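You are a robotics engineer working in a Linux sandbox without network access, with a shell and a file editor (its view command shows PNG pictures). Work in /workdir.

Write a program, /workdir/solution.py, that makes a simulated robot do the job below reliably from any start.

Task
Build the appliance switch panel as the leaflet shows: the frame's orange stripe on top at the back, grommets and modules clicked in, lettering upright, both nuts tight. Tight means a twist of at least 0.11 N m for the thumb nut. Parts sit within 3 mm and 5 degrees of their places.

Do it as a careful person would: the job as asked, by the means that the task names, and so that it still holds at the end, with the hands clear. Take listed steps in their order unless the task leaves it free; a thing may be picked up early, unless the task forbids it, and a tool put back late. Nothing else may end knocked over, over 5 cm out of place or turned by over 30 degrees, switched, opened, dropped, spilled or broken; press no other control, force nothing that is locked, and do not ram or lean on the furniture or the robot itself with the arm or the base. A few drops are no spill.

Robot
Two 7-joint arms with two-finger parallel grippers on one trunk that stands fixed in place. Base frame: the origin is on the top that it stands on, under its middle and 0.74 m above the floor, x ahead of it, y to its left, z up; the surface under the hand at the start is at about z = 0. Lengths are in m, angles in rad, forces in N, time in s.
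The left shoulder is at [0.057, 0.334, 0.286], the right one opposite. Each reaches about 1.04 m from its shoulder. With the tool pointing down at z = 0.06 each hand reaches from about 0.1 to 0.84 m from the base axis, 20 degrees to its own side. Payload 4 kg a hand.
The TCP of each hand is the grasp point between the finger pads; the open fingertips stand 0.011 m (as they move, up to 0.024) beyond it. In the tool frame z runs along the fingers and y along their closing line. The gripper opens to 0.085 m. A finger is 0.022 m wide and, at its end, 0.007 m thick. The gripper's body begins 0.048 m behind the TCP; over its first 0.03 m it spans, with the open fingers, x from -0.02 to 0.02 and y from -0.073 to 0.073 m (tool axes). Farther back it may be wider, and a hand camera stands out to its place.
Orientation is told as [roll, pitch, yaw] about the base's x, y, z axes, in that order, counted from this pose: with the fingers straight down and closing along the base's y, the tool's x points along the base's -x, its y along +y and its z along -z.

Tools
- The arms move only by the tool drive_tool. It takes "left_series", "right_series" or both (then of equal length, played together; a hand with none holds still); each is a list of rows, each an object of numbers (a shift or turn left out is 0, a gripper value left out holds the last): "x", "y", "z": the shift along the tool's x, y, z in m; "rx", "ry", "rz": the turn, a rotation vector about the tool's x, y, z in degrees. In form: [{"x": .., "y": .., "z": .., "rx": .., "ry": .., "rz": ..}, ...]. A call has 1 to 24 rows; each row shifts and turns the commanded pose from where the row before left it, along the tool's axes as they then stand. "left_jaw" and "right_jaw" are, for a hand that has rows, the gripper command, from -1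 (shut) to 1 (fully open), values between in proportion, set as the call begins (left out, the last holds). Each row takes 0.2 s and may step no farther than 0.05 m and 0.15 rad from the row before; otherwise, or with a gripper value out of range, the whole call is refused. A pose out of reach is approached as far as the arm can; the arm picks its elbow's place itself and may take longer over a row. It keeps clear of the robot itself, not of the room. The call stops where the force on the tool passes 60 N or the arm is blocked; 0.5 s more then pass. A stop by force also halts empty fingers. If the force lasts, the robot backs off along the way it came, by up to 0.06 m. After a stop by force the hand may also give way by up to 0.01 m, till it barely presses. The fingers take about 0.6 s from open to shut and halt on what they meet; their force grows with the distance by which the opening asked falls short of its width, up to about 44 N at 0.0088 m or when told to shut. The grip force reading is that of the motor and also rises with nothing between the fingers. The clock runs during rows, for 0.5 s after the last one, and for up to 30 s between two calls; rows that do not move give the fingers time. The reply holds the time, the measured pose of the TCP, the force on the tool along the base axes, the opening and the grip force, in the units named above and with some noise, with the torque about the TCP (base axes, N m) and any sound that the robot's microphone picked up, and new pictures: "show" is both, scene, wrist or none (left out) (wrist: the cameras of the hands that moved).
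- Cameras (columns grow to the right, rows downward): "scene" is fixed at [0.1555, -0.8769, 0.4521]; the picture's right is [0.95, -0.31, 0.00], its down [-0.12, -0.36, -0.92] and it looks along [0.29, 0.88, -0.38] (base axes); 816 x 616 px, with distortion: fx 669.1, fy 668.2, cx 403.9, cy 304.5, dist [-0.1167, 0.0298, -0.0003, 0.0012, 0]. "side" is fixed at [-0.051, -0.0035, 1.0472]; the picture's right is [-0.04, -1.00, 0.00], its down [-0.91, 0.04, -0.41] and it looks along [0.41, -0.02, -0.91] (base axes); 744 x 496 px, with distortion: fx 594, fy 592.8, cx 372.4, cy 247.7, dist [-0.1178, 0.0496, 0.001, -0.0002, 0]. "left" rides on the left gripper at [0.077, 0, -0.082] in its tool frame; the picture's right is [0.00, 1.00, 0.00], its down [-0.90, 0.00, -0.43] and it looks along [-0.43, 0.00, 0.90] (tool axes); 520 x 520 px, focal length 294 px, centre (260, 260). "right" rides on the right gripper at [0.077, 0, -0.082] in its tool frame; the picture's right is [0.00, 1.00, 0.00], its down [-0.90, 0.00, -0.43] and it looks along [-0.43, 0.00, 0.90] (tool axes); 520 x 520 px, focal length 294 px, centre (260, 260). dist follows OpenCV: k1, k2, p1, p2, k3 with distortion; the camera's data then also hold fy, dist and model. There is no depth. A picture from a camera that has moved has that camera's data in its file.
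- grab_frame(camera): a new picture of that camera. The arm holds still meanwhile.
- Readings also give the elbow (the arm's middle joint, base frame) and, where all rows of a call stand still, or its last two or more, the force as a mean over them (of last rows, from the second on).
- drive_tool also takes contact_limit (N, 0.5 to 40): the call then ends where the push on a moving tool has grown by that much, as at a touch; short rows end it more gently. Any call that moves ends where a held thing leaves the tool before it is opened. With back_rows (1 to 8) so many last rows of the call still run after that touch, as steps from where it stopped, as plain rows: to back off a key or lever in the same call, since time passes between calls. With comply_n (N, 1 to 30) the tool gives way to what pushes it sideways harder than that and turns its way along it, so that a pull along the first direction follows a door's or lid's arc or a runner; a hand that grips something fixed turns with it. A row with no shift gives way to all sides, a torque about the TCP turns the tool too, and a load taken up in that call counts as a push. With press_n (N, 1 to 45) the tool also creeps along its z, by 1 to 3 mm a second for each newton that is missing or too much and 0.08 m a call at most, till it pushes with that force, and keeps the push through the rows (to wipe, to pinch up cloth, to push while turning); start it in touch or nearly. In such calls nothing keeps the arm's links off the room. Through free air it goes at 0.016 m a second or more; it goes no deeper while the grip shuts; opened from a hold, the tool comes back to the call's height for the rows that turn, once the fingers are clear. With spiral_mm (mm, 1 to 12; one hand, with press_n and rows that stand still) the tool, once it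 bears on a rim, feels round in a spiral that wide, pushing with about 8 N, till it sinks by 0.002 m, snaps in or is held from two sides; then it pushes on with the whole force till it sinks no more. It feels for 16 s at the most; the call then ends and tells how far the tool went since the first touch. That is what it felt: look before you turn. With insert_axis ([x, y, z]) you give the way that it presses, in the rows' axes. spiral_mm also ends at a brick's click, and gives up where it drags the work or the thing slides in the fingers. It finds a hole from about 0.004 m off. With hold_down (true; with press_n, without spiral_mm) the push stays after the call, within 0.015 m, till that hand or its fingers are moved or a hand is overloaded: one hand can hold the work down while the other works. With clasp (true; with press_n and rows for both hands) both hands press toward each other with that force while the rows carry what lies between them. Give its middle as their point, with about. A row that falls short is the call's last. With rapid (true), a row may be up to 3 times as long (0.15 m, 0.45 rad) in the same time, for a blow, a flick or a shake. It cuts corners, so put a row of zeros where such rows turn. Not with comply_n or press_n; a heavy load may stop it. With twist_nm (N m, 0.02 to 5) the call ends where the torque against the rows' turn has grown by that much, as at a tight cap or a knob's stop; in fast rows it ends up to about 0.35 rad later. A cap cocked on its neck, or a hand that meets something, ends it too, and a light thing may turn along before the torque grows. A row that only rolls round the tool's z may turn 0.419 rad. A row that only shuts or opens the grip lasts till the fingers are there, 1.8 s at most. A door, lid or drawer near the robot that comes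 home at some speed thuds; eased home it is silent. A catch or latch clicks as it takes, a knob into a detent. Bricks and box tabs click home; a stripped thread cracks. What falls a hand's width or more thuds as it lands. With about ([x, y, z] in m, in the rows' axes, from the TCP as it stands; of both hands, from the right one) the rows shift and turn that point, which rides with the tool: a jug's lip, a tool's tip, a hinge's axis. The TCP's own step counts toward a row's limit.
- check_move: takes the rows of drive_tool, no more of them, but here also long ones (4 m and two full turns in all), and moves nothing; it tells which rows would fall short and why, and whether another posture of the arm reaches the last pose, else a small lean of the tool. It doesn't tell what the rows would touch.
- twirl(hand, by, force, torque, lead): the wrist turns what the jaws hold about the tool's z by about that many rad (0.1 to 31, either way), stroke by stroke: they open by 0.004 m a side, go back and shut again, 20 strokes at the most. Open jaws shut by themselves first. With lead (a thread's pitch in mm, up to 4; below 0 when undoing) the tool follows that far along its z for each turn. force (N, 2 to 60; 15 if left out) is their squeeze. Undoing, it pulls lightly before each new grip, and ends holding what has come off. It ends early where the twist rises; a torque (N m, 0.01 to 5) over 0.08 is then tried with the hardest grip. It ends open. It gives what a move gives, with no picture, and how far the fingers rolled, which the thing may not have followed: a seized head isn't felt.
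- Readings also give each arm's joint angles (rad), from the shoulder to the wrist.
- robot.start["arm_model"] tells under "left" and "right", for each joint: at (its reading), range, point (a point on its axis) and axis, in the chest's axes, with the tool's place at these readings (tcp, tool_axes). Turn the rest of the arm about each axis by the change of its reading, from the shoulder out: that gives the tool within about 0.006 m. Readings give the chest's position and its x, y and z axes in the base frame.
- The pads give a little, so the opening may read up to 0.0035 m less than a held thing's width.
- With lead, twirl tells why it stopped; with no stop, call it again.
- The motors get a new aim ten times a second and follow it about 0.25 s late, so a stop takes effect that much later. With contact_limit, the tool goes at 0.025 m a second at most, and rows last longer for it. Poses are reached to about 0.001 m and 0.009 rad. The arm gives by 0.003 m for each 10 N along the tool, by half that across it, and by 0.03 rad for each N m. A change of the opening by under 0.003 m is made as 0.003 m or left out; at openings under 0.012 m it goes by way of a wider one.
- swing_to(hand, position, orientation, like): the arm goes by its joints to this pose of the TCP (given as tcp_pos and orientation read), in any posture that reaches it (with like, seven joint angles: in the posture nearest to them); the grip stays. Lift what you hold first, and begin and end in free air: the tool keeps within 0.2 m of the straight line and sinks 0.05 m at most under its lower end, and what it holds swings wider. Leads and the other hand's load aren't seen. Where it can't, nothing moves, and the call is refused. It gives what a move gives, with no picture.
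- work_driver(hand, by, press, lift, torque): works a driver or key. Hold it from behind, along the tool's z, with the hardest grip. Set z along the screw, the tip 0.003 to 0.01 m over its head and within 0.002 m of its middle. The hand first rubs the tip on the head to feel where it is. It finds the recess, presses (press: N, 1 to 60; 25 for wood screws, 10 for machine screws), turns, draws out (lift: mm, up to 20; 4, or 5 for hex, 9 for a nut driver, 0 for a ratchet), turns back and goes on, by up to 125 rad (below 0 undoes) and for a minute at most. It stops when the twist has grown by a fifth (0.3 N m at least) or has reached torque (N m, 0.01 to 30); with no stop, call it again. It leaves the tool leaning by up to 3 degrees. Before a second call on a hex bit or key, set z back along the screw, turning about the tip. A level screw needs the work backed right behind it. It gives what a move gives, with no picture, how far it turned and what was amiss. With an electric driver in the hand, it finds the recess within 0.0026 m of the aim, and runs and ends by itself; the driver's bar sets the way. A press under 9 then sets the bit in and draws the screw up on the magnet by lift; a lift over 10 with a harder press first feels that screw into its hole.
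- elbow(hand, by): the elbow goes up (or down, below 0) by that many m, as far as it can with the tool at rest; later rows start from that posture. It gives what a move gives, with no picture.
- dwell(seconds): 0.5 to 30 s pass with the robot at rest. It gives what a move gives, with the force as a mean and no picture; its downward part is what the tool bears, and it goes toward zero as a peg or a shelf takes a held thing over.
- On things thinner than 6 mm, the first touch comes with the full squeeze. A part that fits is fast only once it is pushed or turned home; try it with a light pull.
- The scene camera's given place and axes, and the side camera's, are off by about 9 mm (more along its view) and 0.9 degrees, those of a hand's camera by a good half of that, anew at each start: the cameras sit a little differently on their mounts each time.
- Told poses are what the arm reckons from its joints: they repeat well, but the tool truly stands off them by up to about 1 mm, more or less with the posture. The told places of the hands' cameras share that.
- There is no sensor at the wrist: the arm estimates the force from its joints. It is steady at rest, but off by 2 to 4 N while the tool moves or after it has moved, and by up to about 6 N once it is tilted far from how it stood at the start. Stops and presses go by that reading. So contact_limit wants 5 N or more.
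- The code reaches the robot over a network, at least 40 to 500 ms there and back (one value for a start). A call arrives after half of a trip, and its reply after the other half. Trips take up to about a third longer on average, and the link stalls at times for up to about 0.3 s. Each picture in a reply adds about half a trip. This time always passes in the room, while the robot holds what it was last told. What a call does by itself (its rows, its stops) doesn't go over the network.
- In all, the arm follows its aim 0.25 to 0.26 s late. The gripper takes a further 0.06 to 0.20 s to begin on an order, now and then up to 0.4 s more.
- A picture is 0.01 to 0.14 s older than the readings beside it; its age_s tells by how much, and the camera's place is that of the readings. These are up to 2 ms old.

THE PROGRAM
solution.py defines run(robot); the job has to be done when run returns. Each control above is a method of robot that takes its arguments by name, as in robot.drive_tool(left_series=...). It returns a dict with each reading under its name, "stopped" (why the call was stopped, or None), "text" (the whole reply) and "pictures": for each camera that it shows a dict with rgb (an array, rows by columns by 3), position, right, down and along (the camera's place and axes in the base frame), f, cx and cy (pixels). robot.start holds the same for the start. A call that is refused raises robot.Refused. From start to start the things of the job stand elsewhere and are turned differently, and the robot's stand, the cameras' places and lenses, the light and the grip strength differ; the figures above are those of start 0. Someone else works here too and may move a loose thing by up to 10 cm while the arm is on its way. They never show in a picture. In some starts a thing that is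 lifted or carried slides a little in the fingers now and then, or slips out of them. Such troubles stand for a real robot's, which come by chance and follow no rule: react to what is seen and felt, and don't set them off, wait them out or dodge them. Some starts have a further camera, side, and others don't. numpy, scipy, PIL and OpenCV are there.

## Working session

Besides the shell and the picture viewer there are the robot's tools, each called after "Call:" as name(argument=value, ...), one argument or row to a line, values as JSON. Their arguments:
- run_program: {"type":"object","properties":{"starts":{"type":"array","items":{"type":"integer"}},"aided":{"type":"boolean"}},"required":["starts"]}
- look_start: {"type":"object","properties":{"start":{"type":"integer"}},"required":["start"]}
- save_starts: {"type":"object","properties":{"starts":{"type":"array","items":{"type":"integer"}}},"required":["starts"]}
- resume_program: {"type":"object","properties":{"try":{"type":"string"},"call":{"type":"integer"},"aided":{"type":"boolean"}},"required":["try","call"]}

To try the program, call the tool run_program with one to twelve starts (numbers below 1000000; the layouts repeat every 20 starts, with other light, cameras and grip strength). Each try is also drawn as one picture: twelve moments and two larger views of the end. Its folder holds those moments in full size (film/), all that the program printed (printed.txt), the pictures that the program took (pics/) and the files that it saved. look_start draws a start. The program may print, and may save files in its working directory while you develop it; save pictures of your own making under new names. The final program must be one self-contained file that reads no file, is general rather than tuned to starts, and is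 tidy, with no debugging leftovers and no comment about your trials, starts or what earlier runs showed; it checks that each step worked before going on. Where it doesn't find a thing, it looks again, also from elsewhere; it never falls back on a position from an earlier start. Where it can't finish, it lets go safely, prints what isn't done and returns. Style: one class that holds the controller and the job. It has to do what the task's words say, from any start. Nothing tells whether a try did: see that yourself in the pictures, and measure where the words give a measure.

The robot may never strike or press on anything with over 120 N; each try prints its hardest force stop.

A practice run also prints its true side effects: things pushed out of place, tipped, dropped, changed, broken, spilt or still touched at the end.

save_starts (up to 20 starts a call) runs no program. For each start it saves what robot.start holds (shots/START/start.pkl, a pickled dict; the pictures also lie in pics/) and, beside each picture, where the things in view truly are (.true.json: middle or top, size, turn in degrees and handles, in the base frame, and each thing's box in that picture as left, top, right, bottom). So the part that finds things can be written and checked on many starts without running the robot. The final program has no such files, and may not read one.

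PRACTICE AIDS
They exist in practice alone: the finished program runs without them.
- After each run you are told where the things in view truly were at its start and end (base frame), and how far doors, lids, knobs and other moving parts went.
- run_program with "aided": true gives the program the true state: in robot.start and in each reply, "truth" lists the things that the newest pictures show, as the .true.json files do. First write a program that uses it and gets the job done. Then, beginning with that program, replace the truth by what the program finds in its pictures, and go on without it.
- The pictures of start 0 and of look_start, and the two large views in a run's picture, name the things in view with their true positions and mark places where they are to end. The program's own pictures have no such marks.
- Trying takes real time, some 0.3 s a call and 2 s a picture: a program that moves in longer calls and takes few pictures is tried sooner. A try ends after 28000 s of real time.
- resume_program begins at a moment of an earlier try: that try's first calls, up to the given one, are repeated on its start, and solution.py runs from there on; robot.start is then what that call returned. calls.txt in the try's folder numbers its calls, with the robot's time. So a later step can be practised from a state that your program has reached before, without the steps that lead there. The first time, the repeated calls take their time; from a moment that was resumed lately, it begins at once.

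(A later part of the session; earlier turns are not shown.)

```bash
cd /workdir; cat src/1_*.py src/2_*.py
```

```text
"""Builds the appliance switch panel with two arms and their hand cameras.

Lengths are in mm and poses are 4 x 4 matrices, in the base frame unless said otherwise.
Panel axes: x to the right, y to the back (toward the leaflet), z up from the bench.
"""
from contextlib import suppress
from itertools import cycle, product
from types import SimpleNamespace as Record

import cv2
import numpy as np
from scipy.ndimage import gaussian_filter1d
from scipy.optimize import least_squares
from scipy.spatial.transform import Rotation

X, Y, Z = np.eye(3)
QUARTER = np.pi / 2
HALF_TURN = np.diag([-1.0, -1, 1, 1])


# ---------------------------------------------------------------- geometry

def turn(vector):
    """The rotation matrix of a rotation vector."""
    return cv2.Rodrigues(np.asarray(vector, float))[0]


def turn_vector(matrix):
    return Rotation.from_matrix(matrix).as_rotvec()


def pose(at=(0, 0, 0), axes=None):
    result = np.eye(4)
    result[:3, 3] = at
    if axes is not None:
        result[:3, :3] = axes
    return result


def moved(where, points):
    return points @ where[:3, :3].T + where[:3, 3]


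def lifted(where, height):
    return pose(height * Z) @ where


def inverse(where):
    return pose(-where[:3, 3] @ where[:3, :3], where[:3, :3].T)


def unit(vector):
    return vector / max(np.linalg.norm(vector), 1e-9)


def wrapped(angle):
    return (angle + np.pi) % (2 * np.pi) - np.pi


def bearing(vector):
    return np.arctan2(vector[1], vector[0])


def levelled(where):
    """A pose set down level on the bench."""
    return pose(where[:3, 3] * (1, 1, 0), turn(bearing(where[:3, 0]) * Z))


def apart(one, other):
    """The distance and the angle between two poses."""
    cosine = (np.trace(one[:3, :3].T @ other[:3, :3]) - 1) / 2
    return np.linalg.norm(one[:3, 3] - other[:3, 3]), np.arccos(np.clip(cosine, -1, 1))


def within(one, other, distance, angle):
    return all(np.less(apart(one, other), (distance, angle)))


def swing(start, end):
    """The shortest rotation vector that takes one direction into another."""
    axis = np.cross(start, end)
    return unit(axis) * np.arctan2(np.linalg.norm(axis), start @ end)


def boxes(where, spans):
    """Oriented boxes (rows of centre, three axes, half sizes) from spans (x0, x1, y0, y1, z0, z1)."""
    spans = np.array(spans, float).reshape(-1, 3, 2)
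    result = np.empty((len(spans), 5, 3))
    result[:, 0] = moved(where, spans.mean(2))
    result[:, 1:4] = where[:3, :3].T
    result[:, 4] = np.abs(spans[..., 1] - spans[..., 0]) / 2
    return result


def box_corners(box):
    signs = np.array([(i, j, k) for i in (-1, 1) for j in (-1, 1) for k in (-1, 1)])
    return box[0] + (signs * box[4]) @ box[1:4]


def half_heights(things):
    return (np.abs(things[:, 1:4, 2]) * things[:, 4]).sum(1)


def lowest(things):
    return (things[:, 0, 2] - half_heights(things)).min()


def distances(points, things):
    """How far each point is from each box."""
    local = np.einsum('ijk,jlk->ijl', points[:, None] - things[:, 0], things[:, 1:4])
    return np.linalg.norm(np.maximum(np.abs(local) - things[:, 4], 0), axis=2)


def clearance(ones, others, enough=30):
    """A lower bound of the distance between two sets of boxes; below 0 where they overlap."""
    reach = np.linalg.norm(ones[:, 4], axis=1)[:, None]
    local = np.einsum('ijk,jlk->ijl', ones[:, None, 0] - others[:, 0], others[:, 1:4])
    i, j = np.nonzero((np.abs(local) - others[:, 4]).max(2) < reach + enough)
    if not len(i):
        return enough
    a, b = ones[i], others[j]
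    crossed = np.cross(a[:, 1:4, None], b[:, None, 1:4]).reshape(-1, 9, 3)
    axes = np.concatenate([a[:, 1:4], b[:, 1:4], crossed], 1)
    length = np.linalg.norm(axes, axis=2)
    gap = np.abs(axes @ (a[:, 0] - b[:, 0])[..., None])
    for side in (a, b):
        gap -= np.abs(axes @ side[:, 1:4].transpose(0, 2, 1)) @ side[:, 4, :, None]
    gap = np.where(length > 1e-3, gap[..., 0] / np.maximum(length, 1e-3), -np.inf)
    return min(gap.max(1).min(), enough)


def keeps_clear(margins):
    """Whether the margins along a way stay above zero or, where it begins in a tight place, hardly shrink."""
    best = -np.inf
    for margin in margins:
        best = max(best, margin)
        if margin < min(best - 6, 0):
            return False
    return True


def in_the_way(things, eye, points):
    """For each point and each box, whether the box stands between an eye and the point."""
    start = np.einsum('jlk,jk->jl', things[:, 1:4], eye - things[:, 0])
    way = np.einsum('jlk,ik->ijl', things[:, 1:4], points - eye) + 1e-9
    one, other = (-things[:, 4] - start) / way, (things[:, 4] - start) / way
    return np.minimum(one, other).max(2).clip(0) < np.maximum(one, other).min(2).clip(None, 0.997)


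# ---------------------------------------------------------------- shapes of the things

def ring(x0, x1, y0, y1, z):
    return np.array([(x0, y0, z), (x1, y0, z), (x1, y1, z), (x0, y1, z)], float)


def block(x0, x1, y0, y1, z0, z1, paint):
    return ring(x0, x1, y0, y1, z0), ring(x0, x1, y0, y1, z1), paint


def slab(width, length, z0, z1, paint):
    return block(-width / 2, width / 2, -length / 2, length / 2, z0, z1, paint)


def drum(lower, upper, z0, z1, paint, x=0, sides=20):
    angle = np.arange(sides) * 2 * np.pi / sides
    circle = np.c_[np.cos(angle), np.sin(angle), 0 * angle] / 2
    return circle * lower + (x, 0, z0), circle * upper + (x, 0, z1), paint


def shape(solids):
    """Gathers convex solids, each two rings of corners and a paint, for ray casting and edge matching."""
    normals, offsets, edges, paints = [], [], [], []
    for low, high, paint in solids:
        ahead = np.roll(np.arange(len(low)), -1)
        caps = [np.cross(cap[1] - cap[0], cap[2] - cap[0]) for cap in (low, high)]
        normal = np.vstack([np.cross(high[ahead] - low, high - low[ahead])] + caps)
        anchor = np.vstack([low, low[0], high[0]])
        outward = np.sign(((anchor - (low + high).mean(0) / 2) * normal).sum(1))
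        normal *= (outward / np.linalg.norm(normal, axis=1))[:, None]
        normals.append(normal)
        offsets.append((normal * anchor).sum(1))
        edges.append(np.stack([np.vstack([low, high, low]), np.vstack([low[ahead], high[ahead], high])], 1))
        paints += [paint] * len(normal)
    corners = np.vstack(edges)[:, 0]
    counts = [len(offset) for offset in offsets]
    span = np.c_[corners.min(0), corners.max(0)]
    facets = np.unique(np.c_[np.rint(np.vstack(normals)), paints], axis=0, return_inverse=True)[1].ravel()
    pieces = [np.c_[some.min((0, 1)), some.max((0, 1))] for some in edges]
    return Record(normals=np.vstack(normals), offsets=np.concatenate(offsets), edges=np.vstack(edges), facets=facets,
                  first=np.cumsum([0] + counts[:-1]), owner=np.repeat(np.arange(len(counts)), counts),
                  paints=np.array(paints), corners=corners, pieces=pieces, span=span, middle=span.mean(1),
                  radius=np.linalg.norm(corners - span.mean(1), axis=1).max())


def cast(model, origin, rays):
    """The depth along each ray and the face that it meets (inf and -1 for none)."""
    slope = rays @ model.normals.T
    slope[slope == 0] = 1e-12
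    depth = (model.offsets - model.normals @ origin) / slope
    entry = np.where(slope < 0, depth, -np.inf)
    enter = np.maximum.reduceat(entry, model.first, axis=1)
    leave = np.minimum.reduceat(np.where(slope > 0, depth, np.inf), model.first, axis=1)
    enter[(enter > leave) | (enter <= 0)] = np.inf
    nearest = enter.min(1)
    face = np.where(model.owner == enter.argmin(1)[:, None], entry, -np.inf).argmax(1)
    return nearest, np.where(np.isfinite(nearest), face, -1)


def plate(size, thickness, windows, near, far, hole, paint):
    """A square plate with two rows of windows and a square hole for each stud."""
    edge, half = size / 2, hole / 2
    cuts = [-edge] + [x for window in windows for x in window] + [edge]
    spans = [(half - STUD_X, STUD_X - half, -half, half)]
    for side in (-1, 1):
        spans += [(-edge, edge, side * far, side * edge), (-edge, edge, side * half, side * near),
                  (side * (STUD_X + half), side * edge, -half, half)]
        spans += [(x0, x1, side * near, side * far) for x0, x1 in zip(cuts[::2], cuts[1::2])]
    return [block(*span, 0, thickness, paint) for span in spans]


def module(paint):
    solids = [slab(21.3, 36, 0, 22, WHITE), slab(25, 42, 22, 24.5, WHITE), slab(24, 34, 24.5, 35.3, paint)]
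    if paint == WHITE:
        return solids + [slab(12.7, 24.8, 34, 35.32, CAVITY)]
    # The high end of the rocker, at -y, is the foot of its lettering.
    wedge = ring(-9.1, 9.1, -14, 14, 0) + np.outer([40.3, 40.3, 36.6, 36.6], Z)
    return solids + [(ring(-9.1, 9.1, -14, 14, 34), wedge, paint)]


def carrier(paint):
    return [slab(12, 24, 1, 29.5, paint), slab(12.04, 10.4, 6.5, 9.7, WHITE)] + [
        (ring(-6, 6, -12, 12, wide), ring(-4.5, 4.5, -10.5, 10.5, narrow), paint) for wide, narrow in ((1, 0), (29.5, 31))]


def back_box():
    solids = [slab(200, 190, 0, BOARD_TOP, BOARD), slab(139.7, 139.7, BOARD_TOP, FLOOR_TOP, STEEL)]
    for side in (-1, 1):
        solids += [block(side * 67.85, side * 69.85, -69.85, 69.85, BOARD_TOP, RIM_TOP, STEEL),
                   block(-69.85, 69.85, side * 67.85, side * 69.85, BOARD_TOP, RIM_TOP, STEEL),
                   block(side * 55.3, side * 67.85, -5.65, 5.65, RIM_TOP - 3, RIM_TOP, STEEL),
                   drum(20.7, 20.7, FLOOR_TOP - 1, FLOOR_TOP + 0.02, HOLE, side * HOLE_X),
                   drum(5, 5, RIM_TOP, STUD_TOP, BRASS, side * STUD_X, 10)]
    return solids


BENCH, WHITE, CAVITY, BLUE, YELLOW, GREEN, BLACK, RED, BROWN, BRASS, SLATE, ORANGE, BOARD, STEEL, HOLE = range(15)
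BATTEN_TOP, BOARD_TOP, FLOOR_TOP, RIM_TOP, FRAME_TOP, COVER_TOP, STUD_TOP = 12, 18, 20, 58, 66, 72.5, 82
HOLE_X, STUD_X, ROW_Y, SLOT_XS = 26, 60.6, 30.7, (-39, -13, 13, 39)

SHAPES = {name: shape(solids) for name, solids in {
    'box': back_box(),
    'grommet': [drum(16.5, 20.3, 0, 4.6, BLACK), drum(26.1, 26.1, 4.6, 13.6, BLACK), drum(26.1, 12, 13.6, 18, BLACK)],
    'frame': plate(137.5, 8, [(x - 11.5, x + 11.5) for x in SLOT_XS], 11.8, 49.7, 6.9, SLATE)
    + [block(-56.5, 56.5, 56.7, 66.9, 7, 8.02, ORANGE)],
    'blue rocker': module(BLUE),
    'yellow rocker': module(YELLOW),
    'green rocker': module(GREEN),
    'black rocker': module(BLACK),
    'fuse module': module(WHITE),
    'brown carrier': carrier(BROWN),
    'red carrier': carrier(RED),
    'cover': plate(145.5, 11, [(-52.8, 52.8)], 12.1, 50.2, 8, BRASS),
    'nut': [drum(13, 15.5, 0, 1.5, BRASS), drum(15.5, 15.5, 1.5, 14, BRASS), drum(15.5, 10.2, 14, 17.6, BRASS),
            drum(5, 5, -0.02, 1, HOLE, sides=10)],
}.items()}


# ---------------------------------------------------------------- vision

def project(view, points):
    """Pixels and depths of points in a view."""
    local = (points - view.camera[:3, 3]) @ view.camera[:3, :3]
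    depth = np.maximum(local[..., 2:], 1)
    return local[..., :2] / depth * view.focal + view.centre, depth[..., 0]


def rays_through(view, pixels):
    """Rays of unit depth through pixels."""
    flat = (pixels - view.centre) / view.focal
    return flat @ view.camera[:3, :2].T + view.camera[:3, 2]


def ground(view, pixels, height):
    """Where the rays through pixels meet a level plane."""
    rays = rays_through(view, pixels)
    return view.camera[:3, 3] + rays * (height - view.camera[2, 3]) / np.minimum(rays[..., 2:], -0.05)


def render(view, model, where, pixels):
    """The depth and the face of a model at each pixel."""
    back = inverse(where)
    return cast(model, moved(back, view.camera[:3, 3]), rays_through(view, pixels) @ back[:3, :3].T)


def pick_from(image, pixels, outside=0):
    """The values of an image at the nearest pixels."""
    u, v = np.moveaxis(np.rint(pixels).astype(int), -1, 0)
    height, width = image.shape[:2]
    values = image[v.clip(0, height - 1), u.clip(0, width - 1)]
    values[(u < 0) | (v < 0) | (u >= width) | (v >= height)] = outside
    return values


def footprint(view, things, margin=0):
    """The mask of the pixels that some boxes cover."""
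    mask = np.zeros(view.rgb.shape[:2], np.uint8)
    for box in things:
        pixels, depth = project(view, box_corners(box))
        if (depth > 1).any():
            hull = cv2.convexHull(np.rint(pixels.clip(-2e4, 2e4)).astype(np.int32))
            cv2.fillConvexPoly(mask, hull, 1)
    return cv2.dilate(mask, np.ones((2 * margin + 1,) * 2, np.uint8)) > 0


def behind(view, things, model, where):
    """The same view, aware of those boxes that may stand in front of a model."""
    lines = [np.linspace(low - 8, high + 8, int((high - low) / 12) + 3) for low, high in model.span]
    points = moved(where, np.stack(np.meshgrid(*lines), 3).reshape(-1, 3))
    return Record(**{**vars(view), 'blockers': things[in_the_way(things, view.camera[:3, 3], points).any(0)]})


def out_of_sight(view, points, pixels):
    return pick_from(view.hidden, pixels, True) | in_the_way(view.blockers, view.camera[:3, 3], points).any(1)


def visible_edges(view, model, where):
    """Points on the edges of a model that show in a view, with their pixels and the edges' normals there."""
    ends = project(view, moved(where, model.edges))[0]
    along = ends[:, 1] - ends[:, 0]
    length = np.linalg.norm(along, axis=1)
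    spacing = np.clip(np.ptp(ends[:, 0], axis=0).max() / 25, 2, 9)
    count = np.clip(np.rint(length / spacing), 1, 60).astype(int) * (length > 0.8)
    count[0] = max(count[0], 1)
    edge = np.repeat(np.arange(len(count)), count)
    share = (np.arange(len(edge)) - np.repeat(np.cumsum(count) - count, count) + 0.5) / count[edge]
    points = model.edges[edge, 0] + (model.edges[edge, 1] - model.edges[edge, 0]) * share[:, None]
    pixels, depth = project(view, moved(where, points))
    normal = (along[edge] / np.maximum(length[edge, None], 1e-6))[:, ::-1] * (1, -1)
    (one, face), (two, other) = (render(view, model, where, pixels + normal * side) for side in (-0.05, 0.05))
    one, two = np.minimum(one, 1e6), np.minimum(two, 1e6)
    crease = (model.normals[face] * model.normals[other]).sum(1) < 0.8
    shows = (np.abs(one - two) > 1.5) | crease | (model.paints[face] != model.paints[other])
    shows &= (np.abs(np.minimum(one, two) - depth) < 0.4) & ~out_of_sight(view, moved(where, points), pixels)
    return Record(points=points[shows], pixels=pixels[shows], normal=normal[shows])


def match_edges(view, edges, reach):
    """How far along its normal the picture's edge lies from each model edge point, and how clear it is."""
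    if not len(edges.pixels):
        return np.zeros(0), np.zeros(0)
    steps = np.arange(-2 * reach - 2, 2 * reach + 2.01, 0.5)
    tangent = edges.normal[:, ::-1] * (1, -1)
    probes = (edges.pixels[:, None, None] + edges.normal[:, None, None] * steps[:, None, None]
              + tangent[:, None, None] * np.array([-1.2, 0, 1.2])[:, None]).astype(np.float32)
    profile = cv2.remap(view.rgb, probes.reshape(len(probes), -1, 2), None, cv2.INTER_LINEAR,
                        borderMode=cv2.BORDER_REPLICATE).reshape(*probes.shape[:3], 3).mean(2)
    slope = np.linalg.norm(gaussian_filter1d(profile, 1.2, axis=1, order=1), axis=2) * 2
    inner = slope[:, 1:-1]
    peaks = inner * ((inner >= slope[:, :-2]) & (inner > slope[:, 2:]))
    best = (np.sqrt(peaks) * np.exp(-steps[1:-1] ** 2 / (2 * reach ** 2))).argmax(1) + 1
    before, peak, after = (slope[np.arange(len(best)), best + k] for k in (-1, 0, 1))
    fine = np.clip((before - after) / np.minimum(before - 2 * peak + after, -1e-6), -1, 1) / 4
    return steps[best] + fine, np.clip(peak / 12, 0, 1)


def nudged(where, twist):
    """A pose turned about its own origin and shifted, both along the base axes."""
    return pose(where[:3, 3] + twist[3:], turn(twist[:3]) @ where[:3, :3])


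def align(views, model, where, freedom, reaches, mount_freedom=None):
    """Fits a model's edges to pictures.

    The rows of freedom are the twists by which the pose may be off, each about as large as is likely.
    With mount_freedom the seat of the views' camera is fitted too, and the views are corrected by it.
    """
    mount_freedom = np.zeros((0, 6)) if mount_freedom is None else mount_freedom
    split = len(freedom)
    total = np.zeros(split + len(mount_freedom))
    for reach in reaches:
        matches = []
        for view in views:
            edges = visible_edges(view, model, where)
            offset, strength = match_edges(view, edges, reach)
            matches.append((edges, edges.pixels + edges.normal * offset[:, None], strength))
        for _ in range(3):
            normal_matrix, gradient = np.eye(len(total)), total.copy()
            for view, (edges, target, strength) in zip(views, matches):
                points = moved(where, edges.points)
                pixels, depth = project(view, points)
                error = ((pixels - target) * edges.normal).sum(1)
                slant = ((pixels - view.centre) * edges.normal).sum(1)
                pull = np.c_[edges.normal * view.focal, -slant] / depth[:, None]
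                push = pull @ view.camera[:3, :3].T
                local = moved(inverse(view.camera), points)
                rows = np.c_[np.c_[np.cross(points - where[:3, 3], push), push] @ freedom.T,
                             -np.c_[np.cross(local, pull), pull] @ mount_freedom.T]
                scale = max(reach / 3, 0.3)
                weight = strength ** 2 / (1 + (error / scale) ** 2) / (3 * scale) ** 2
                normal_matrix += rows.T @ (rows * weight[:, None])
                gradient += rows.T @ (error * weight)
            step = -np.linalg.solve(normal_matrix, gradient)
            total += step
            where = nudged(where, step[:split] @ freedom)
            for view in views:
                view.camera = view.camera @ nudged(np.eye(4), step[split:] @ mount_freedom)
    return where


def edge_support(view, model, where):
    """The share of a model's visible edge points that lie on an edge of the picture."""
    edges = visible_edges(view, model, where)
    offset, strength = match_edges(view, edges, 1)
    return (strength / (1 + (offset / 0.7) ** 4)).sum() / (len(offset) + 1)
```

```bash
cd /workdir; cat src/3_*.py src/4_*.py
```

```text
# How each paint looks beside the bench: lightness and its spread, warmth, greenness,
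# and the spread along and across its hue.
LOOKS = {
    BENCH: (-0.15, 0.28, 0.0, 0.0, 0.035, 0.014),
    WHITE: (0.0, 0.38, -0.135, -0.027, 0.04, 0.016),
    CAVITY: (-0.5, 0.4, -0.15, -0.027, 0.05, 0.018),
    BLUE: (-0.5, 0.35, -0.95, -0.1, 0.26, 0.05),
    YELLOW: (-0.3, 0.3, 1.2, 0.48, 0.3, 0.05),
    GREEN: (-0.6, 0.35, -0.38, 0.45, 0.16, 0.06),
    BLACK: (-1.15, 0.26, -0.25, -0.04, 0.07, 0.025),
    RED: (-0.65, 0.35, 0.72, -0.39, 0.22, 0.06),
    BROWN: (-0.68, 0.34, 0.28, -0.05, 0.08, 0.028),
    BRASS: (-0.25, 0.35, 0.65, 0.16, 0.17, 0.04),
    SLATE: (-0.55, 0.32, -0.24, -0.04, 0.05, 0.018),
    ORANGE: (-0.1, 0.25, 0.8, 0.03, 0.17, 0.04),
    BOARD: (0.15, 0.25, 0.09, 0.012, 0.035, 0.014),
    STEEL: (0.1, 0.4, -0.19, -0.036, 0.05, 0.018),
    HOLE: (-0.8, 0.25, 0.0, 0.0, 0.12, 0.025),
}

# The ways in which a thing can lie, as its direction that then points down.
FLAT, OVERTURNED = (0, 0, -1), (0, 0, 1)
RESTS = {
    'grommet': [FLAT, OVERTURNED, (1, 0, 0)],
    'nut': [FLAT, OVERTURNED, (1, 0, 0)],
    'carrier': [FLAT, (1, 0, 0), (0, 1, 0)],
    'module': [FLAT, (1, 0, -0.075), (0, 1, -0.135), OVERTURNED],
    'rocker': [FLAT, (1, 0, -0.075), (-1, 0, -0.075), (0, 1, -0.135), (0, -1, -0.135), (0, 0.13, 1)],
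}
SLANTS = [(1, 0, -1), (0, 1, -1), (1, 0, 1), (0, 1, 1), (1, 1, 0)]
# The height and the half sizes of the rectangles by which the large things are found.
OUTLINES = {'box': [(BOARD_TOP, 100, 95), (RIM_TOP, 69, 69)], 'frame': [(8, 69, 69)], 'cover': [(11, 73, 73)]}
KEY_PAINT = {'frame': SLATE, 'cover': BRASS, 'yellow rocker': YELLOW, 'green rocker': GREEN, 'blue rocker': BLUE,
             'black rocker': BLACK, 'fuse module': WHITE, 'brown carrier': BROWN, 'red carrier': RED,
             'grommet': BLACK, 'nut': BRASS}
ROCKERS = ['blue rocker', 'yellow rocker', 'green rocker', 'black rocker']
CARRIERS = ['brown carrier', 'red carrier']
ROUND, HANDED = ('grommet', 'nut'), ROCKERS + ['frame']
# A round outline is easily seen where there is none, so it has to fit better than others.
ROUND_MERIT = 0.68
LYING = np.diag([0.01, 0.01, 0.2, 5, 5, 0.2])
LOOSE = np.diag([0.1, 0.1, 0.1, 6, 6, 6])
ASKEW = np.diag([0.25, 0.25, 0.25, 6, 6, 6])


def family(kind):
    return kind.split()[-1]


def spins(kind):
    """The turns in which a part may be fitted."""
    return [np.eye(4)] + [HALF_TURN] * (kind not in HANDED)


def resting_level(kind):
    return BATTEN_TOP if kind in OUTLINES else 0


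def core_of(kind, where):
    """The room that the inner part of a thing takes."""
    model = SHAPES[kind]
    return boxes(where, model.middle[:, None] + (model.span - model.middle[:, None]) * 0.6)


def tumbled(kind, where, vector):
    """A thing's pose after a turn about its middle."""
    middle = pose(SHAPES[kind].middle)
    return where @ middle @ pose(axes=turn(vector)) @ inverse(middle)


def twin(kind, where):
    """The pose that is easily taken for this one: end for end if the thing is round, else turned round."""
    return tumbled(kind, where, np.pi * (X if kind in ROUND else Z))


def facing_leaflet(where):
    """Of the two poses in which the box looks alike, the one with its back away from the robot."""
    return where if where[0, 1] > 0 else where @ HALF_TURN


def tints(rgb):
    """Lightness, warmth and greenness of each pixel, on a logarithmic scale."""
    red, green, blue = np.moveaxis(np.log(cv2.GaussianBlur(rgb, (0, 0), 0.7) + 12), 2, 0)
    light = (red + green + blue) / 3
    return np.stack([light, red - blue + 0.1 * light, green - (red + blue) / 2], 2)


def likeness(view, paint):
    """How much each pixel looks like a paint, from 0 to 1."""
    if paint not in view.likeness:
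        light, light_spread, warmth, green, along, across = LOOKS[paint]
        hue = unit(np.array([warmth, green] if np.hypot(warmth, green) > 0.3 else [1, 0.17]))
        scale = np.array([[1 / light_spread, 0, 0], [0, *hue / along], [0, -hue[1] / across, hue[0] / across]])
        shift = -scale @ (view.bench + (light, warmth, green))
        distance = np.square(cv2.transform(view.tints, np.c_[scale, shift])).sum(2)
        view.likeness[paint] = 1 / (1 + (distance / 9) ** 3)
    return view.likeness[paint]


def evidence(view, paint):
    """What each pixel says for a thing of this paint being there rather than none."""
    return (likeness(view, paint) - 0.4 - 0.3 * likeness(view, BENCH)) * ~view.hidden


def laid(model, down, angle, at):
    """The pose of a model that lies with one direction down and its middle over a point."""
    down = unit(np.array(down, float))
    axes = turn(angle * Z) @ turn(np.pi * X if down[2] > 0.999 else swing(down, -Z))
    middle = axes @ model.middle
    return pose(at - middle * (1, 1, 0) - Z * (model.corners @ axes[2]).min(), axes)


def patch(view, point, radius, cells):
    """A square grid of pixels round a point, no finer than the picture, and its step."""
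    centre, depth = project(view, point)
    half = radius * view.focal / depth * 1.15
    step = max(2 * half / cells, 1)
    line = np.arange(-np.ceil(half / step), np.ceil(half / step) + 1) * step
    return np.stack(np.meshgrid(line, line), 2) + np.rint(centre), step


def seeds(view, kind, height, taken):
    """Points of a level where the picture has about a thing's worth of its paint, the likeliest first."""
    model = SHAPES[kind]
    level = height + model.middle[2]
    size = model.radius * view.focal / (view.camera[2, 3] - level)
    shrink = max(size / 6, 1)
    paint = cv2.resize(likeness(view, KEY_PAINT[kind]) * ~(view.hidden | taken), None, fx=1 / shrink, fy=1 / shrink,
                       interpolation=cv2.INTER_AREA)
    near, wide = (cv2.GaussianBlur(paint, (0, 0), size / shrink * k, borderType=cv2.BORDER_CONSTANT) for k in (0.4, 1.2))
    peak = near - wide
    v, u = np.nonzero((peak == cv2.dilate(peak, np.ones((9, 9), np.uint8))) & (peak > 0.07))
    order = np.argsort(-peak[v, u])
    return ground(view, (np.c_[u, v][order] + 0.5) * shrink - 0.5, level) * (1, 1, 0) + height * Z


def guesses(view, kind, at, rests):
    """The poses near a point in which a thing's paints and edges cover the picture best."""
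    model = SHAPES[kind]
    middle = at + model.middle[2] * Z
    pixels, step = patch(view, middle, model.radius, 34)
    slack = int(len(pixels) * 0.4)
    line = np.arange(-(len(pixels) // 2) - slack, len(pixels) // 2 + slack + 1) * step
    centre = pixels[len(pixels) // 2, len(pixels) // 2]
    window = np.stack(np.meshgrid(line, line), 2) + centre
    paints = np.unique(model.paints)
    maps = [pick_from(cv2.blur(evidence(view, paint), (int(step),) * 2), window) for paint in paints]
    colours = pick_from(cv2.blur(view.tints, (int(step),) * 2), window)
    seen = ~pick_from(view.hidden, window, True)
    for axis in (0, 1):
        contrast = np.linalg.norm(np.gradient(colours, axis=axis), axis=2)
        maps.append(np.float32(np.minimum(contrast / 0.08, 1) - 0.45) * seen * 2.5)
    maps = np.stack(maps, 2)
    found = []
    for down in rests:
        plain = down in (FLAT, OVERTURNED) and kind not in HANDED
        angles = [0] if plain and kind in ROUND else np.arange(0, 180 if plain else 360, 12)
        tried = []
        for angle in np.radians(angles):
            where = laid(model, down, angle, at)
            face = render(view, model, where, pixels.reshape(-1, 2))[1].reshape(pixels.shape[:2])
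            facet = np.where(face < 0, -1, model.facets[face])
            masks = [(model.paints[face] == paint) & (face >= 0) for paint in paints]
            masks += [(np.gradient(facet, axis=axis) != 0) / 2 for axis in (0, 1)]
            worth = cv2.matchTemplate(maps, np.float32(np.stack(masks, 2)), cv2.TM_CCORR)
            _, best, _, corner = cv2.minMaxLoc(worth)
            shift = np.diff(ground(view, centre + np.outer([0, step], np.subtract(corner, slack)), middle[2]), axis=0)
            tried.append((best, pose(shift[0]) @ where))
        found += [guess for k, guess in enumerate(tried)
                  if guess[0] >= max(tried[k - 1][0], tried[(k + 1) % len(tried)][0])]
    found.sort(key=lambda guess: -guess[0])
    return [where for worth, where in found[:8] if worth > max(0.5 * found[0][0], 0)]


def outline_guesses(view, kind, at, spread):
    """The poses near a point in which the rectangles of a large thing lie best on the picture's edges."""
    cell = 2.5
    line = np.arange(-spread - 110, spread + 110, cell)
    grid = np.stack(np.meshgrid(line, line, 0), 3)[:, :, 0]
    image = view.tints @ np.float32([1, 1, 0])
    image[view.hidden] = np.nan
    best, where = -1, None
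    for angle in np.radians(np.arange(0, 180 if kind == 'box' else 90, 2)):
        level, worth = pose(at, turn(angle * Z)), 0
        for height, *half in OUTLINES[kind]:
            pixels = np.float32(project(view, moved(lifted(level, height), grid))[0])
            top = cv2.remap(image, pixels, None, cv2.INTER_LINEAR, borderValue=np.nan)
            for axis, (offset, length) in zip((1, 0), (half, half[::-1])):
                step = np.nan_to_num(np.abs(np.gradient(top, axis=axis))).clip(0, 0.1)
                side = cv2.blur(step, (2, int(2 * length / cell))[::1 if axis else -1])
                worth = worth + sum(np.roll(side, sign * round(offset / cell), axis) for sign in (-1, 1))
        worth[np.abs(grid).max(2) > spread] = 0
        if worth.max() > best:
            best, where = worth.max(), level @ pose(grid.reshape(-1, 3)[worth.argmax()])
    return [where @ pose(axes=turn(k * QUARTER * Z)) for k in range(4 if kind == 'frame' else 2)]


def appraise(view, kind, where):
    """How well a thing in a pose explains a view."""
    model = SHAPES[kind]
    middle = moved(where, model.middle)
    grid, step = patch(view, middle, model.radius * 1.2, 80)
    pixels = grid.reshape(-1, 2)
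    depths, face = render(view, model, where, pixels)
    depth = project(view, middle)[1]
    points = view.camera[:3, 3] + rays_through(view, pixels) * np.where(face < 0, depth, depths)[:, None]
    seen = ~out_of_sight(view, points, pixels)
    inside = (face >= 0) & seen
    match, leak = np.zeros(len(face)), np.zeros(len(face))
    for paint in np.unique(model.paints[face[inside]]):
        like = pick_from(likeness(view, paint), pixels)
        match[model.paints[face] == paint] = like[model.paints[face] == paint]
        leak = np.maximum(leak, like)
    silhouette = np.uint8(face >= 0).reshape(grid.shape[:2])
    near, far = (cv2.dilate(silhouette, np.ones((size, size), np.uint8)).ravel() > 0 for size in (3, 9))
    border = far & ~near & seen
    bench = pick_from(likeness(view, BENCH), pixels)
    worth = (match - 0.4 - 0.3 * bench)[inside].sum() * (step * depth / view.focal / model.radius) ** 2
    head = inside & (model.owner[face] >= 2 if family(kind) in ('rocker', 'module') else model.paints[face] != WHITE)
    found = Record(kind=kind, where=where, middle=middle, depth=depth, head=pixels[head], worth=worth,
                   shown=inside.sum() / max((face >= 0).sum(), 1), match=match[inside].sum() / max(inside.sum(), 1),
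                   leak=(leak * (1 - bench))[border].sum() / max(border.sum(), 1), edges=edge_support(view, model, where))
    # Only the modules are about as likely to lie as to stand.
    unusual = (1 - where[2, 2]) * (0.06 if kind in ROUND else 0.03 if kind in CARRIERS or where[2, 2] < -0.5 else 0)
    found.score = found.edges + 0.15 * worth - unusual
    found.merit = found.edges - 0.5 * found.leak + 0.5 * min(found.match - 0.65, 0)
    found.sound = found.match > 0.35 and found.merit > (ROUND_MERIT if kind in ROUND and abs(where[2, 2]) > 0.5 else 0.48)
    return found


def refit(view, kind, where):
    """A thing fitted to the edges near a pose, and appraised."""
    if kind in OUTLINES:
        freedom, reaches = LYING + np.diag([0, 0, 0, 0, 0, 6]) if kind == 'box' else LOOSE, (4, 3, 2, 1.5, 1, 1)
    else:
        size = view.focal / project(view, where[:3, 3])[1]
        freedom, reaches = LYING, (np.clip(2.5 * size, 2.5, 6), 2, 1.5, 1)
    return appraise(view, kind, align([view], SHAPES[kind], where, freedom, reaches))


def candidates(view, kind, at, spread=45):
    """A thing's likely poses over a point, fitted and appraised."""
    tried = outline_guesses(view, kind, at, spread) if kind in OUTLINES else guesses(view, kind, at, RESTS[family(kind)])
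    return [refit(view, kind, where) for where in tried]


def best_of(findings):
    return max(findings, key=lambda found: found.score, default=None)


def dark_headed(view, where):
    """Whether a module's head is darker than its body on the side that faces the camera, however they shine."""
    eye = unit(moved(inverse(where), view.camera[:3, 3]) - 20 * Z)
    axis = np.abs(eye[:2]).argmax()
    points = np.zeros((2, 5, 3))
    points[..., 1 - axis] = np.linspace(-7, 7, 5)
    points[..., axis] = np.sign(eye[axis]) * (11.3, 17.5)[axis]
    points[..., 2] = [[31], [11]]
    pixels = project(view, moved(where, points))[0]
    head, body = pick_from(view.tints[..., 0], pixels)
    return abs(eye[axis]) > 0.35 and not pick_from(view.hidden, pixels, True).any() and np.median(body - head) > 0.25


def shading_lead(view, kind, where):
    """How much better a pose than its twin explains the light and shade on a thing of one colour."""
    model = SHAPES[kind]
    grid, step = patch(view, moved(where, model.middle), model.radius, 80)
    pixels = grid.reshape(-1, 2)
    faces = [render(view, model, one, pixels)[1].reshape(grid.shape[:2]) for one in (where, twin(kind, where))]
    inside = (np.min(faces, 0) >= 0) & ~pick_from(view.hidden, grid, True)
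    inside = cv2.erode(np.uint8(inside), np.ones((5, 5), np.uint8)) > 0
    if inside.sum() < 100:
        return 0
    light, errors = pick_from(view.tints[..., 0], grid[inside]), []
    for face in faces:
        looks = cv2.GaussianBlur(np.float32(np.dstack([model.normals[face], model.paints[face]])), (0, 0), 0.9 / step)
        terms = np.c_[looks[inside], grid[inside], np.ones(len(light))]
        errors.append(np.std(light - terms @ np.linalg.lstsq(terms, light, rcond=1e-8)[0]) + 1e-3)
    return np.log(errors[1] / errors[0])


def look_alikes(kind):
    """The kinds that differ from a kind by little more than their colour, itself among them."""
    return next((kinds for kinds in (ROCKERS + ['fuse module'], CARRIERS) if kind in kinds), [kind])


# ---------------------------------------------------------------- arms and hands

HANDS = ('left', 'right')
DOWN = np.diag([1.0, -1, -1])
UPPER_ARM, FOREARM, WRIST_BACK = 420, 314, 310
LINK_RADII = 52, 45
NEAREST, FARTHEST = 256, 716
WIDEST = 85
STILL = {'x': 0.0}
MAST = np.vstack([boxes(pose(), [(-47, 47, -47, 47, 0, 55), (-125, 45, -28, 28, 55, 115)]),
                  boxes(pose((-10, 0, 100), turn(-0.24 * Y)), [(-20, 20, -20, 20, 0, 700)])])


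def hand_axes(heading, lean=0):
    """A hand that points down with its camera toward a heading, then leans toward the camera's side."""
    return turn(heading * Z) @ turn(lean * Y) @ DOWN


def split_axes(axes):
    """A hand's axes as a tilt (a rotation vector) and a heading."""
    tilt = swing(-Z, axes[:, 2])
    return tilt, bearing(turn(-tilt) @ axes[:, 0])


def finger_length(gap):
    """How far the fingertips stand beyond the TCP at an opening."""
    return np.sqrt(57.5 ** 2 - (gap / 2 - 5.6) ** 2) - 33


def hand_boxes(where, gap):
    """The room that a hand takes: fingers, linkage, body, camera and wrist."""
    tip, half = finger_length(gap), gap / 2
    spans = []
    for side in (-1, 1):
        spans += [(-11, 11, side * half, side * (half + 7.5), tip - 38, tip),
                  (-8, 8, side * (half + 7), side * (half + 14), tip - 42, tip - 6),
                  (-16, 16, side * half, side * (half + 33), tip - 62, tip - 38)]
    return boxes(where, spans + [(-20, 20, -77, 77, -95, -48), (-42, 42, -42, 42, -330, -98),
                                 (-57, -36, -20, 20, -121, -84), (40, 99, -16, 16, -125, -84),
                                 (30, 83, -52, 52, -175, -138)])


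def link_boxes(shoulder, elbow, wrist):
    """The room that the upper arm and the forearm take."""
    return np.vstack([boxes(pose(start, turn(swing(Z, unit(end - start)))),
                            [(-half, half, -half, half, 0, np.linalg.norm(end - start) + half)])
                      for start, end, half in zip((shoulder, elbow), (elbow, wrist), LINK_RADII)])


def steps_along(start, path):
    """Poses, each within one row of the last, that lead from a pose through others."""
    steps = []
    for goal in path:
        vector = turn_vector(start[:3, :3].T @ goal[:3, :3])
        way = goal[:3, 3] - start[:3, 3]
        count = int(max(np.ceil(np.linalg.norm(way) / 45), np.ceil(np.linalg.norm(vector) / 0.14), 1))
        steps += [pose(start[:3, 3] + way * share, start[:3, :3] @ turn(vector * share))
                  for share in np.arange(1, count + 1) / count]
        start = goal
    return steps


def rows_along(start, steps):
    changes = [inverse(one) @ other for one, other in zip([start] + steps, steps)]
    values = [np.r_[change[:3, 3] / 1000, np.degrees(turn_vector(change[:3, :3]))].tolist() for change in changes]
    return [dict(zip(('x', 'y', 'z', 'rx', 'ry', 'rz'), row)) for row in values]


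def arm_of(start, hand):
    """An arm's joints in the base frame, as they stand at the start."""
    model = start['arm_model'][hand]
    chest = pose(1000 * np.array(start['chest position']), np.transpose(start['chest axes']))
    points = moved(chest, 1000 * np.array(model['point']))
    tool = pose(1000 * np.array(model['tcp']), Rotation.from_matrix(np.transpose(model['tool_axes'])).as_matrix())
    arm = Record(angles=np.array(model['at']), limits=np.transpose(model['range']), points=points, tool=chest @ tool,
                 axes=np.array([unit(chest[:3, :3] @ axis) for axis in model['axis']]),
                 shoulder=np.r_[points[0, :2], points[1, 2]], side=np.sign(points[0, 1]))
    # With all angles at zero the arm points straight up, and each joint turns about y or z, one way or the other.
    arm.senses = np.sign((Y + Z) @ stance(arm, np.zeros(7)).jacobian[3:])
    return arm


def stance(arm, angles):
    """An arm at some joint angles: its tool's pose, its joints' places, its Jacobian and its room to the limits."""
    chain, points, axes = np.eye(4), [], []
    for point, axis, change in zip(arm.points, arm.axes, angles - arm.angles):
        points.append(moved(chain, point))
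        axes.append(chain[:3, :3] @ axis)
        spin = turn(axis * change)
        chain = chain @ pose(point - spin @ point, spin)
    tool, points, axes = chain @ arm.tool, np.array(points), np.array(axes)
    return Record(angles=angles, tool=tool, joints=points[1::2],
                  jacobian=np.c_[np.cross(axes, tool[:3, 3] - points) / 1000, axes].T,
                  spare=min((angles - arm.limits[0]).min(), (arm.limits[1] - angles).min()))


def tracked(arm, now, goal):
    """The stance after the least motion of the joints that brings the tool to a pose nearby, as the robot does it."""
    for share in (0.5, 1, 1):
        error = np.r_[(goal - now.tool)[:3, 3] / 1000, turn_vector(goal[:3, :3] @ now.tool[:3, :3].T)]
        step = now.jacobian.T @ np.linalg.solve(now.jacobian @ now.jacobian.T + 1e-5 * np.eye(6), error)
        now = stance(arm, now.angles + share * step)
    return now


def posture(arm, where):
    """An arm with its elbow up and its hand in a pose: its joints, their reach, and the wrist's bend and roll."""
    wrist = where[:3, 3] - WRIST_BACK * where[:3, 2]
    reach = np.linalg.norm(wrist - arm.shoulder)
    ahead = (wrist - arm.shoulder) / reach
    along = min(max((UPPER_ARM ** 2 - FOREARM ** 2 + reach ** 2) / (2 * reach), -UPPER_ARM), UPPER_ARM)
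    elbow = arm.shoulder + along * ahead + np.sqrt(UPPER_ARM ** 2 - along ** 2) * unit(Z - ahead * ahead[2])
    forearm = unit(wrist - elbow) @ where[:3, :3]
    return Record(joints=(arm.shoulder, elbow, wrist), reach=reach, bend=np.arccos(forearm[2]),
                  roll=np.arctan2(-forearm[1], forearm[0]))


def plain_stance(arm, where):
    """The stance for a pose of the hand in which the elbow is up and neither the upper arm nor the wrist is twisted."""
    plain = posture(arm, where)
    upper_arm, forearm = map(unit, np.diff(plain.joints, axis=0))
    outward = unit((plain.joints[2] - arm.shoulder) * (1, 1, 0))
    side = np.cross(Z, outward)
    angles = np.array([bearing(outward), np.arctan2(upper_arm @ outward, upper_arm[2]), 0, np.arccos(upper_arm @ forearm),
                       np.arctan2(where[:3, 2] @ side, where[:3, 2] @ np.cross(side, forearm)), plain.bend, plain.roll])
    return tracked(arm, stance(arm, angles * arm.senses), where)


def to_polar(arm, where):
    """A hand's pose as the wrist's distance and bearing from the shoulder, and the hand's height, roll and tilt."""
    tilt, heading = split_axes(where[:3, :3])
    wrist = where[:3, 3] - WRIST_BACK * where[:3, 2] - arm.shoulder
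    angle = bearing(wrist)
    return np.array([np.hypot(*wrist[:2]), angle, where[2, 3], angle - heading, *(turn(-angle * Z) @ tilt)[:2]])


def from_polar(arm, values):
    """The pose for such values, with the wrist kept within the arm's reach."""
    radius, angle, height, roll, *tilt = values
    axes = turn(angle * Z) @ turn([*tilt, 0]) @ hand_axes(-roll)
    rise = height - WRIST_BACK * axes[2, 2] - arm.shoulder[2]
    radius = np.clip(radius, *np.sqrt(np.maximum(np.square([NEAREST + 8, FARTHEST]) - rise ** 2, 150 ** 2)))
    return pose(arm.shoulder + turn(angle * Z) @ (radius, 0, rise) + WRIST_BACK * axes[:, 2], axes)


def arc(arm, start, end):
    """Poses about a row apart from one set of polar values to another."""
    coarse = [from_polar(arm, values) for values in np.linspace(start, end, 5)]
    rows = 4 * (np.array([apart(*pair) for pair in zip(coarse, coarse[1:])]) / (44, 0.135)).max()
    return [from_polar(arm, values) for values in np.linspace(start, end, int(rows) + 2)[1:]]


# ---------------------------------------------------------------- the panel and its parts

# The panel as the leaflet shows it, step by step: each part's kind and its seat in the panel's axes.
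STEPS = ([('grommet', (x, 0, 15)) for x in (-HOLE_X, HOLE_X)] + [('frame', (0, 0, RIM_TOP))]
         + [(kind, (x, ROW_Y, 44)) for kind, x in zip(ROCKERS, SLOT_XS)]
         + [('fuse module', (x, -ROW_Y, 44)) for x in SLOT_XS]
         + [(kind, (x, -ROW_Y, 60.5)) for kind, x in zip(CARRIERS * 2, SLOT_XS)]
         + [('cover', (0, 0, COVER_TOP - 11))] + [('nut', (x, 0, COVER_TOP)) for x in (-STUD_X, STUD_X)])
# The room that the box takes, the slope of the leaflet behind it and the wall behind that, in the panel's axes.
BOX_WALLS = [(-100, 100, -95, 95, 0, BOARD_TOP)] + [span for side in (-1, 1) for span in (
    (side * 67.8, side * 70, -70, 70, 0, RIM_TOP), (-70, 70, side * 67.8, side * 70, 0, RIM_TOP))]
BOX_ROOM = BOX_WALLS + [span for side in (-1, 1) for span in (
    (side * 55, side * 68, -6, 6, RIM_TOP - 3, RIM_TOP), (side * 58, side * 63.2, -2.6, 2.6, RIM_TOP, STUD_TOP))]
SLOPE, LEAFLET_WIDTH = pose((0, 235, 0), turn(-0.61 * X)), 424
WALL = [(-2000, 2000, 425, 600, 0, 2000)]
# Points of the bench to look at for parts, in the panel's axes, and the cells in which its free places are kept.
LOOKOUTS = [(-370, 120, 0), (-320, -140, 0), (-130, 130, 0), (-90, -190, 0),
            (90, -190, 0), (130, 130, 0), (320, -140, 0), (350, 120, 0)]
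# The distance and the camera's headings for a first look over the bench, and for a second.
SWEEPS = [(320, (0, np.pi, -QUARTER)), (260, (QUARTER, 2.4, 0.7, -2.4, -0.7))]
# The views of a thing from all round, each as the camera's heading, the hand's lean and the distance.
ROUND_TOUR = [(2.0, -0.23, 330), (1.0, 0.25, 260), (0, -0.5, 240), (-1.1, 0, 230), (-2.2, 0.2, 270)]
BENCH_GRID = np.stack(np.meshgrid(np.arange(-200, 900, 5.0), np.arange(-750, 750, 5.0), 0, indexing='ij'), 3)[:, :, 0]

# The grip in which a part is fitted: the width between the pads, and the fingertips' height on the part.
SEAT_GRIPS = {'grommet': (26, 7), 'frame': (55, 1), 'rocker': (34, 25.5), 'module': (34, 25.5),
              'carrier': (24, 21), 'cover': (26, 6.5), 'nut': (15.5, 7)}
# The grips in which a part is stood up or shifted: its widths along x, y and z, and the height of its waist.
WAISTS = {'grommet': (26, 26, 18, 11), 'rocker': (25, 42, 40, 22), 'module': (25, 42, 35.3, 22),
          'carrier': (12, 24, 31, 18), 'nut': (15.5, 15.5, 17.6, 11)}
# The height of a part's bottom at which it meets the rim of its seat, and the force that drives it home.
ENTRIES = {'grommet': (FLOOR_TOP, 45), 'frame': (STUD_TOP, 10), 'rocker': (FRAME_TOP, 45), 'module': (FRAME_TOP, 45),
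           'carrier': (79.3, 22), 'nut': (STUD_TOP, 5)}
PLAY, CARRIER_TOP = 9, 91.5
# The height of the fingertips while they turn a nut, just clear of the modules, and the twist that it gets, in N m.
NUT_GRIP, NUT_TORQUE = 83, 0.2


def seat_grips(kind):
    """The hand's poses on a part, in the part's axes, in which it can be fitted, each with its width and cost."""
    width, tip = SEAT_GRIPS[family(kind)]
    for heading in (-QUARTER, QUARTER) if kind == 'frame' else (0, np.pi):
        for row in (-ROW_Y, ROW_Y) if kind == 'frame' else (0,):
            for lean in (0, -0.14, 0.14, -0.3, 0.3) if kind in OUTLINES else (0,):
                axes = hand_axes(heading, lean)
                at = np.array([0, row, tip + 7 * abs(lean)]) - axes[:, 2] * finger_length(width)
                yield pose(at, axes), width, 14 * abs(lean)


def waist_grips(kind, where):
    """The hand's poses on a part, in the part's axes, in which it can be taken up from how it lies."""
    model, (*widths, height) = SHAPES[kind], WAISTS[family(kind)]
    floor = moved(where, model.corners)[:, 2].min()
    for axis, width, middle, cost in zip(where[:3, :3].T, widths, (height, height, widths[2] / 2), (0, 0, 3)):
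        if abs(axis[2]) > 0.4:
            continue
        waist, across = moved(where, middle * Z), unit(np.cross(axis, Z))
        level = turn(swing(unit(axis * (1, 1, 0)), axis))
        shifts = [0 * Z] + [model.radius / 4 * way for way in (across, -across, Z)]
        choices = [(lean, shift) for lean in (0, -0.35, 0.35, 0.52, -0.7, -1.0) for shift in shifts[:1 if lean else 4]]
        for heading in bearing(axis) + np.array([-QUARTER, QUARTER]):
            for lean, shift in choices:
                axes = level @ hand_axes(heading, lean)
                depth = min((waist[2] - floor - 2.5 - 11 * abs(np.sin(lean))) / np.cos(lean), 7)
                at = waist + shift - axes[:, 2] * (finger_length(width) - depth)
                yield inverse(where) @ pose(at, axes), width, cost + abs(lean) + max(3 - depth, 0) / 2 + 2 * shift.any()


def rough_grips(kind, where):
    """The hand's poses on a part, in the part's axes, in which it can be got out of a tight place anyhow."""
    corners, middle = moved(where, SHAPES[kind].corners), moved(where, SHAPES[kind].middle)
    for heading, lean in product(np.radians(range(0, 360, 15)), (0, -0.35, 0.35)):
        axes = hand_axes(heading, lean)
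        across = (corners - middle) @ axes[:, 1]
        width, centre = np.ptp(across), middle + axes[:, 1] * (across.min() + across.max()) / 2
        for depth in (5, 1, -3):
            at = centre - axes[:, 2] * (finger_length(width) - depth)
            yield inverse(where) @ pose(at, axes), width, 24 + width / 4 - depth / 2 + 3 * abs(lean)


def can_rest(kind, down, grip, width):
    """Whether a hand can set a part down on the bench with one of its directions down."""
    tool = laid(SHAPES[kind], down, 0, np.zeros(3)) @ grip
    return tool[2, 2] < -0.36 and lowest(hand_boxes(tool, width)) > 0.3


def pad_freedom(tool, where, gap):
    """The twists by which a part is likely to be off between the pads."""
    lever = where[:3, 3] - moved(tool, (finger_length(gap) - 5) * Z)
    turns = tool[:3, :3].T * np.array([[0.009], [0.015], [0.008]])
    shifts = tool[:3, :3].T * np.array([[1], [0.4], [0.4]])
    return np.vstack([np.c_[turns, np.cross(turns, lever)], np.c_[0 * shifts, shifts]])
```

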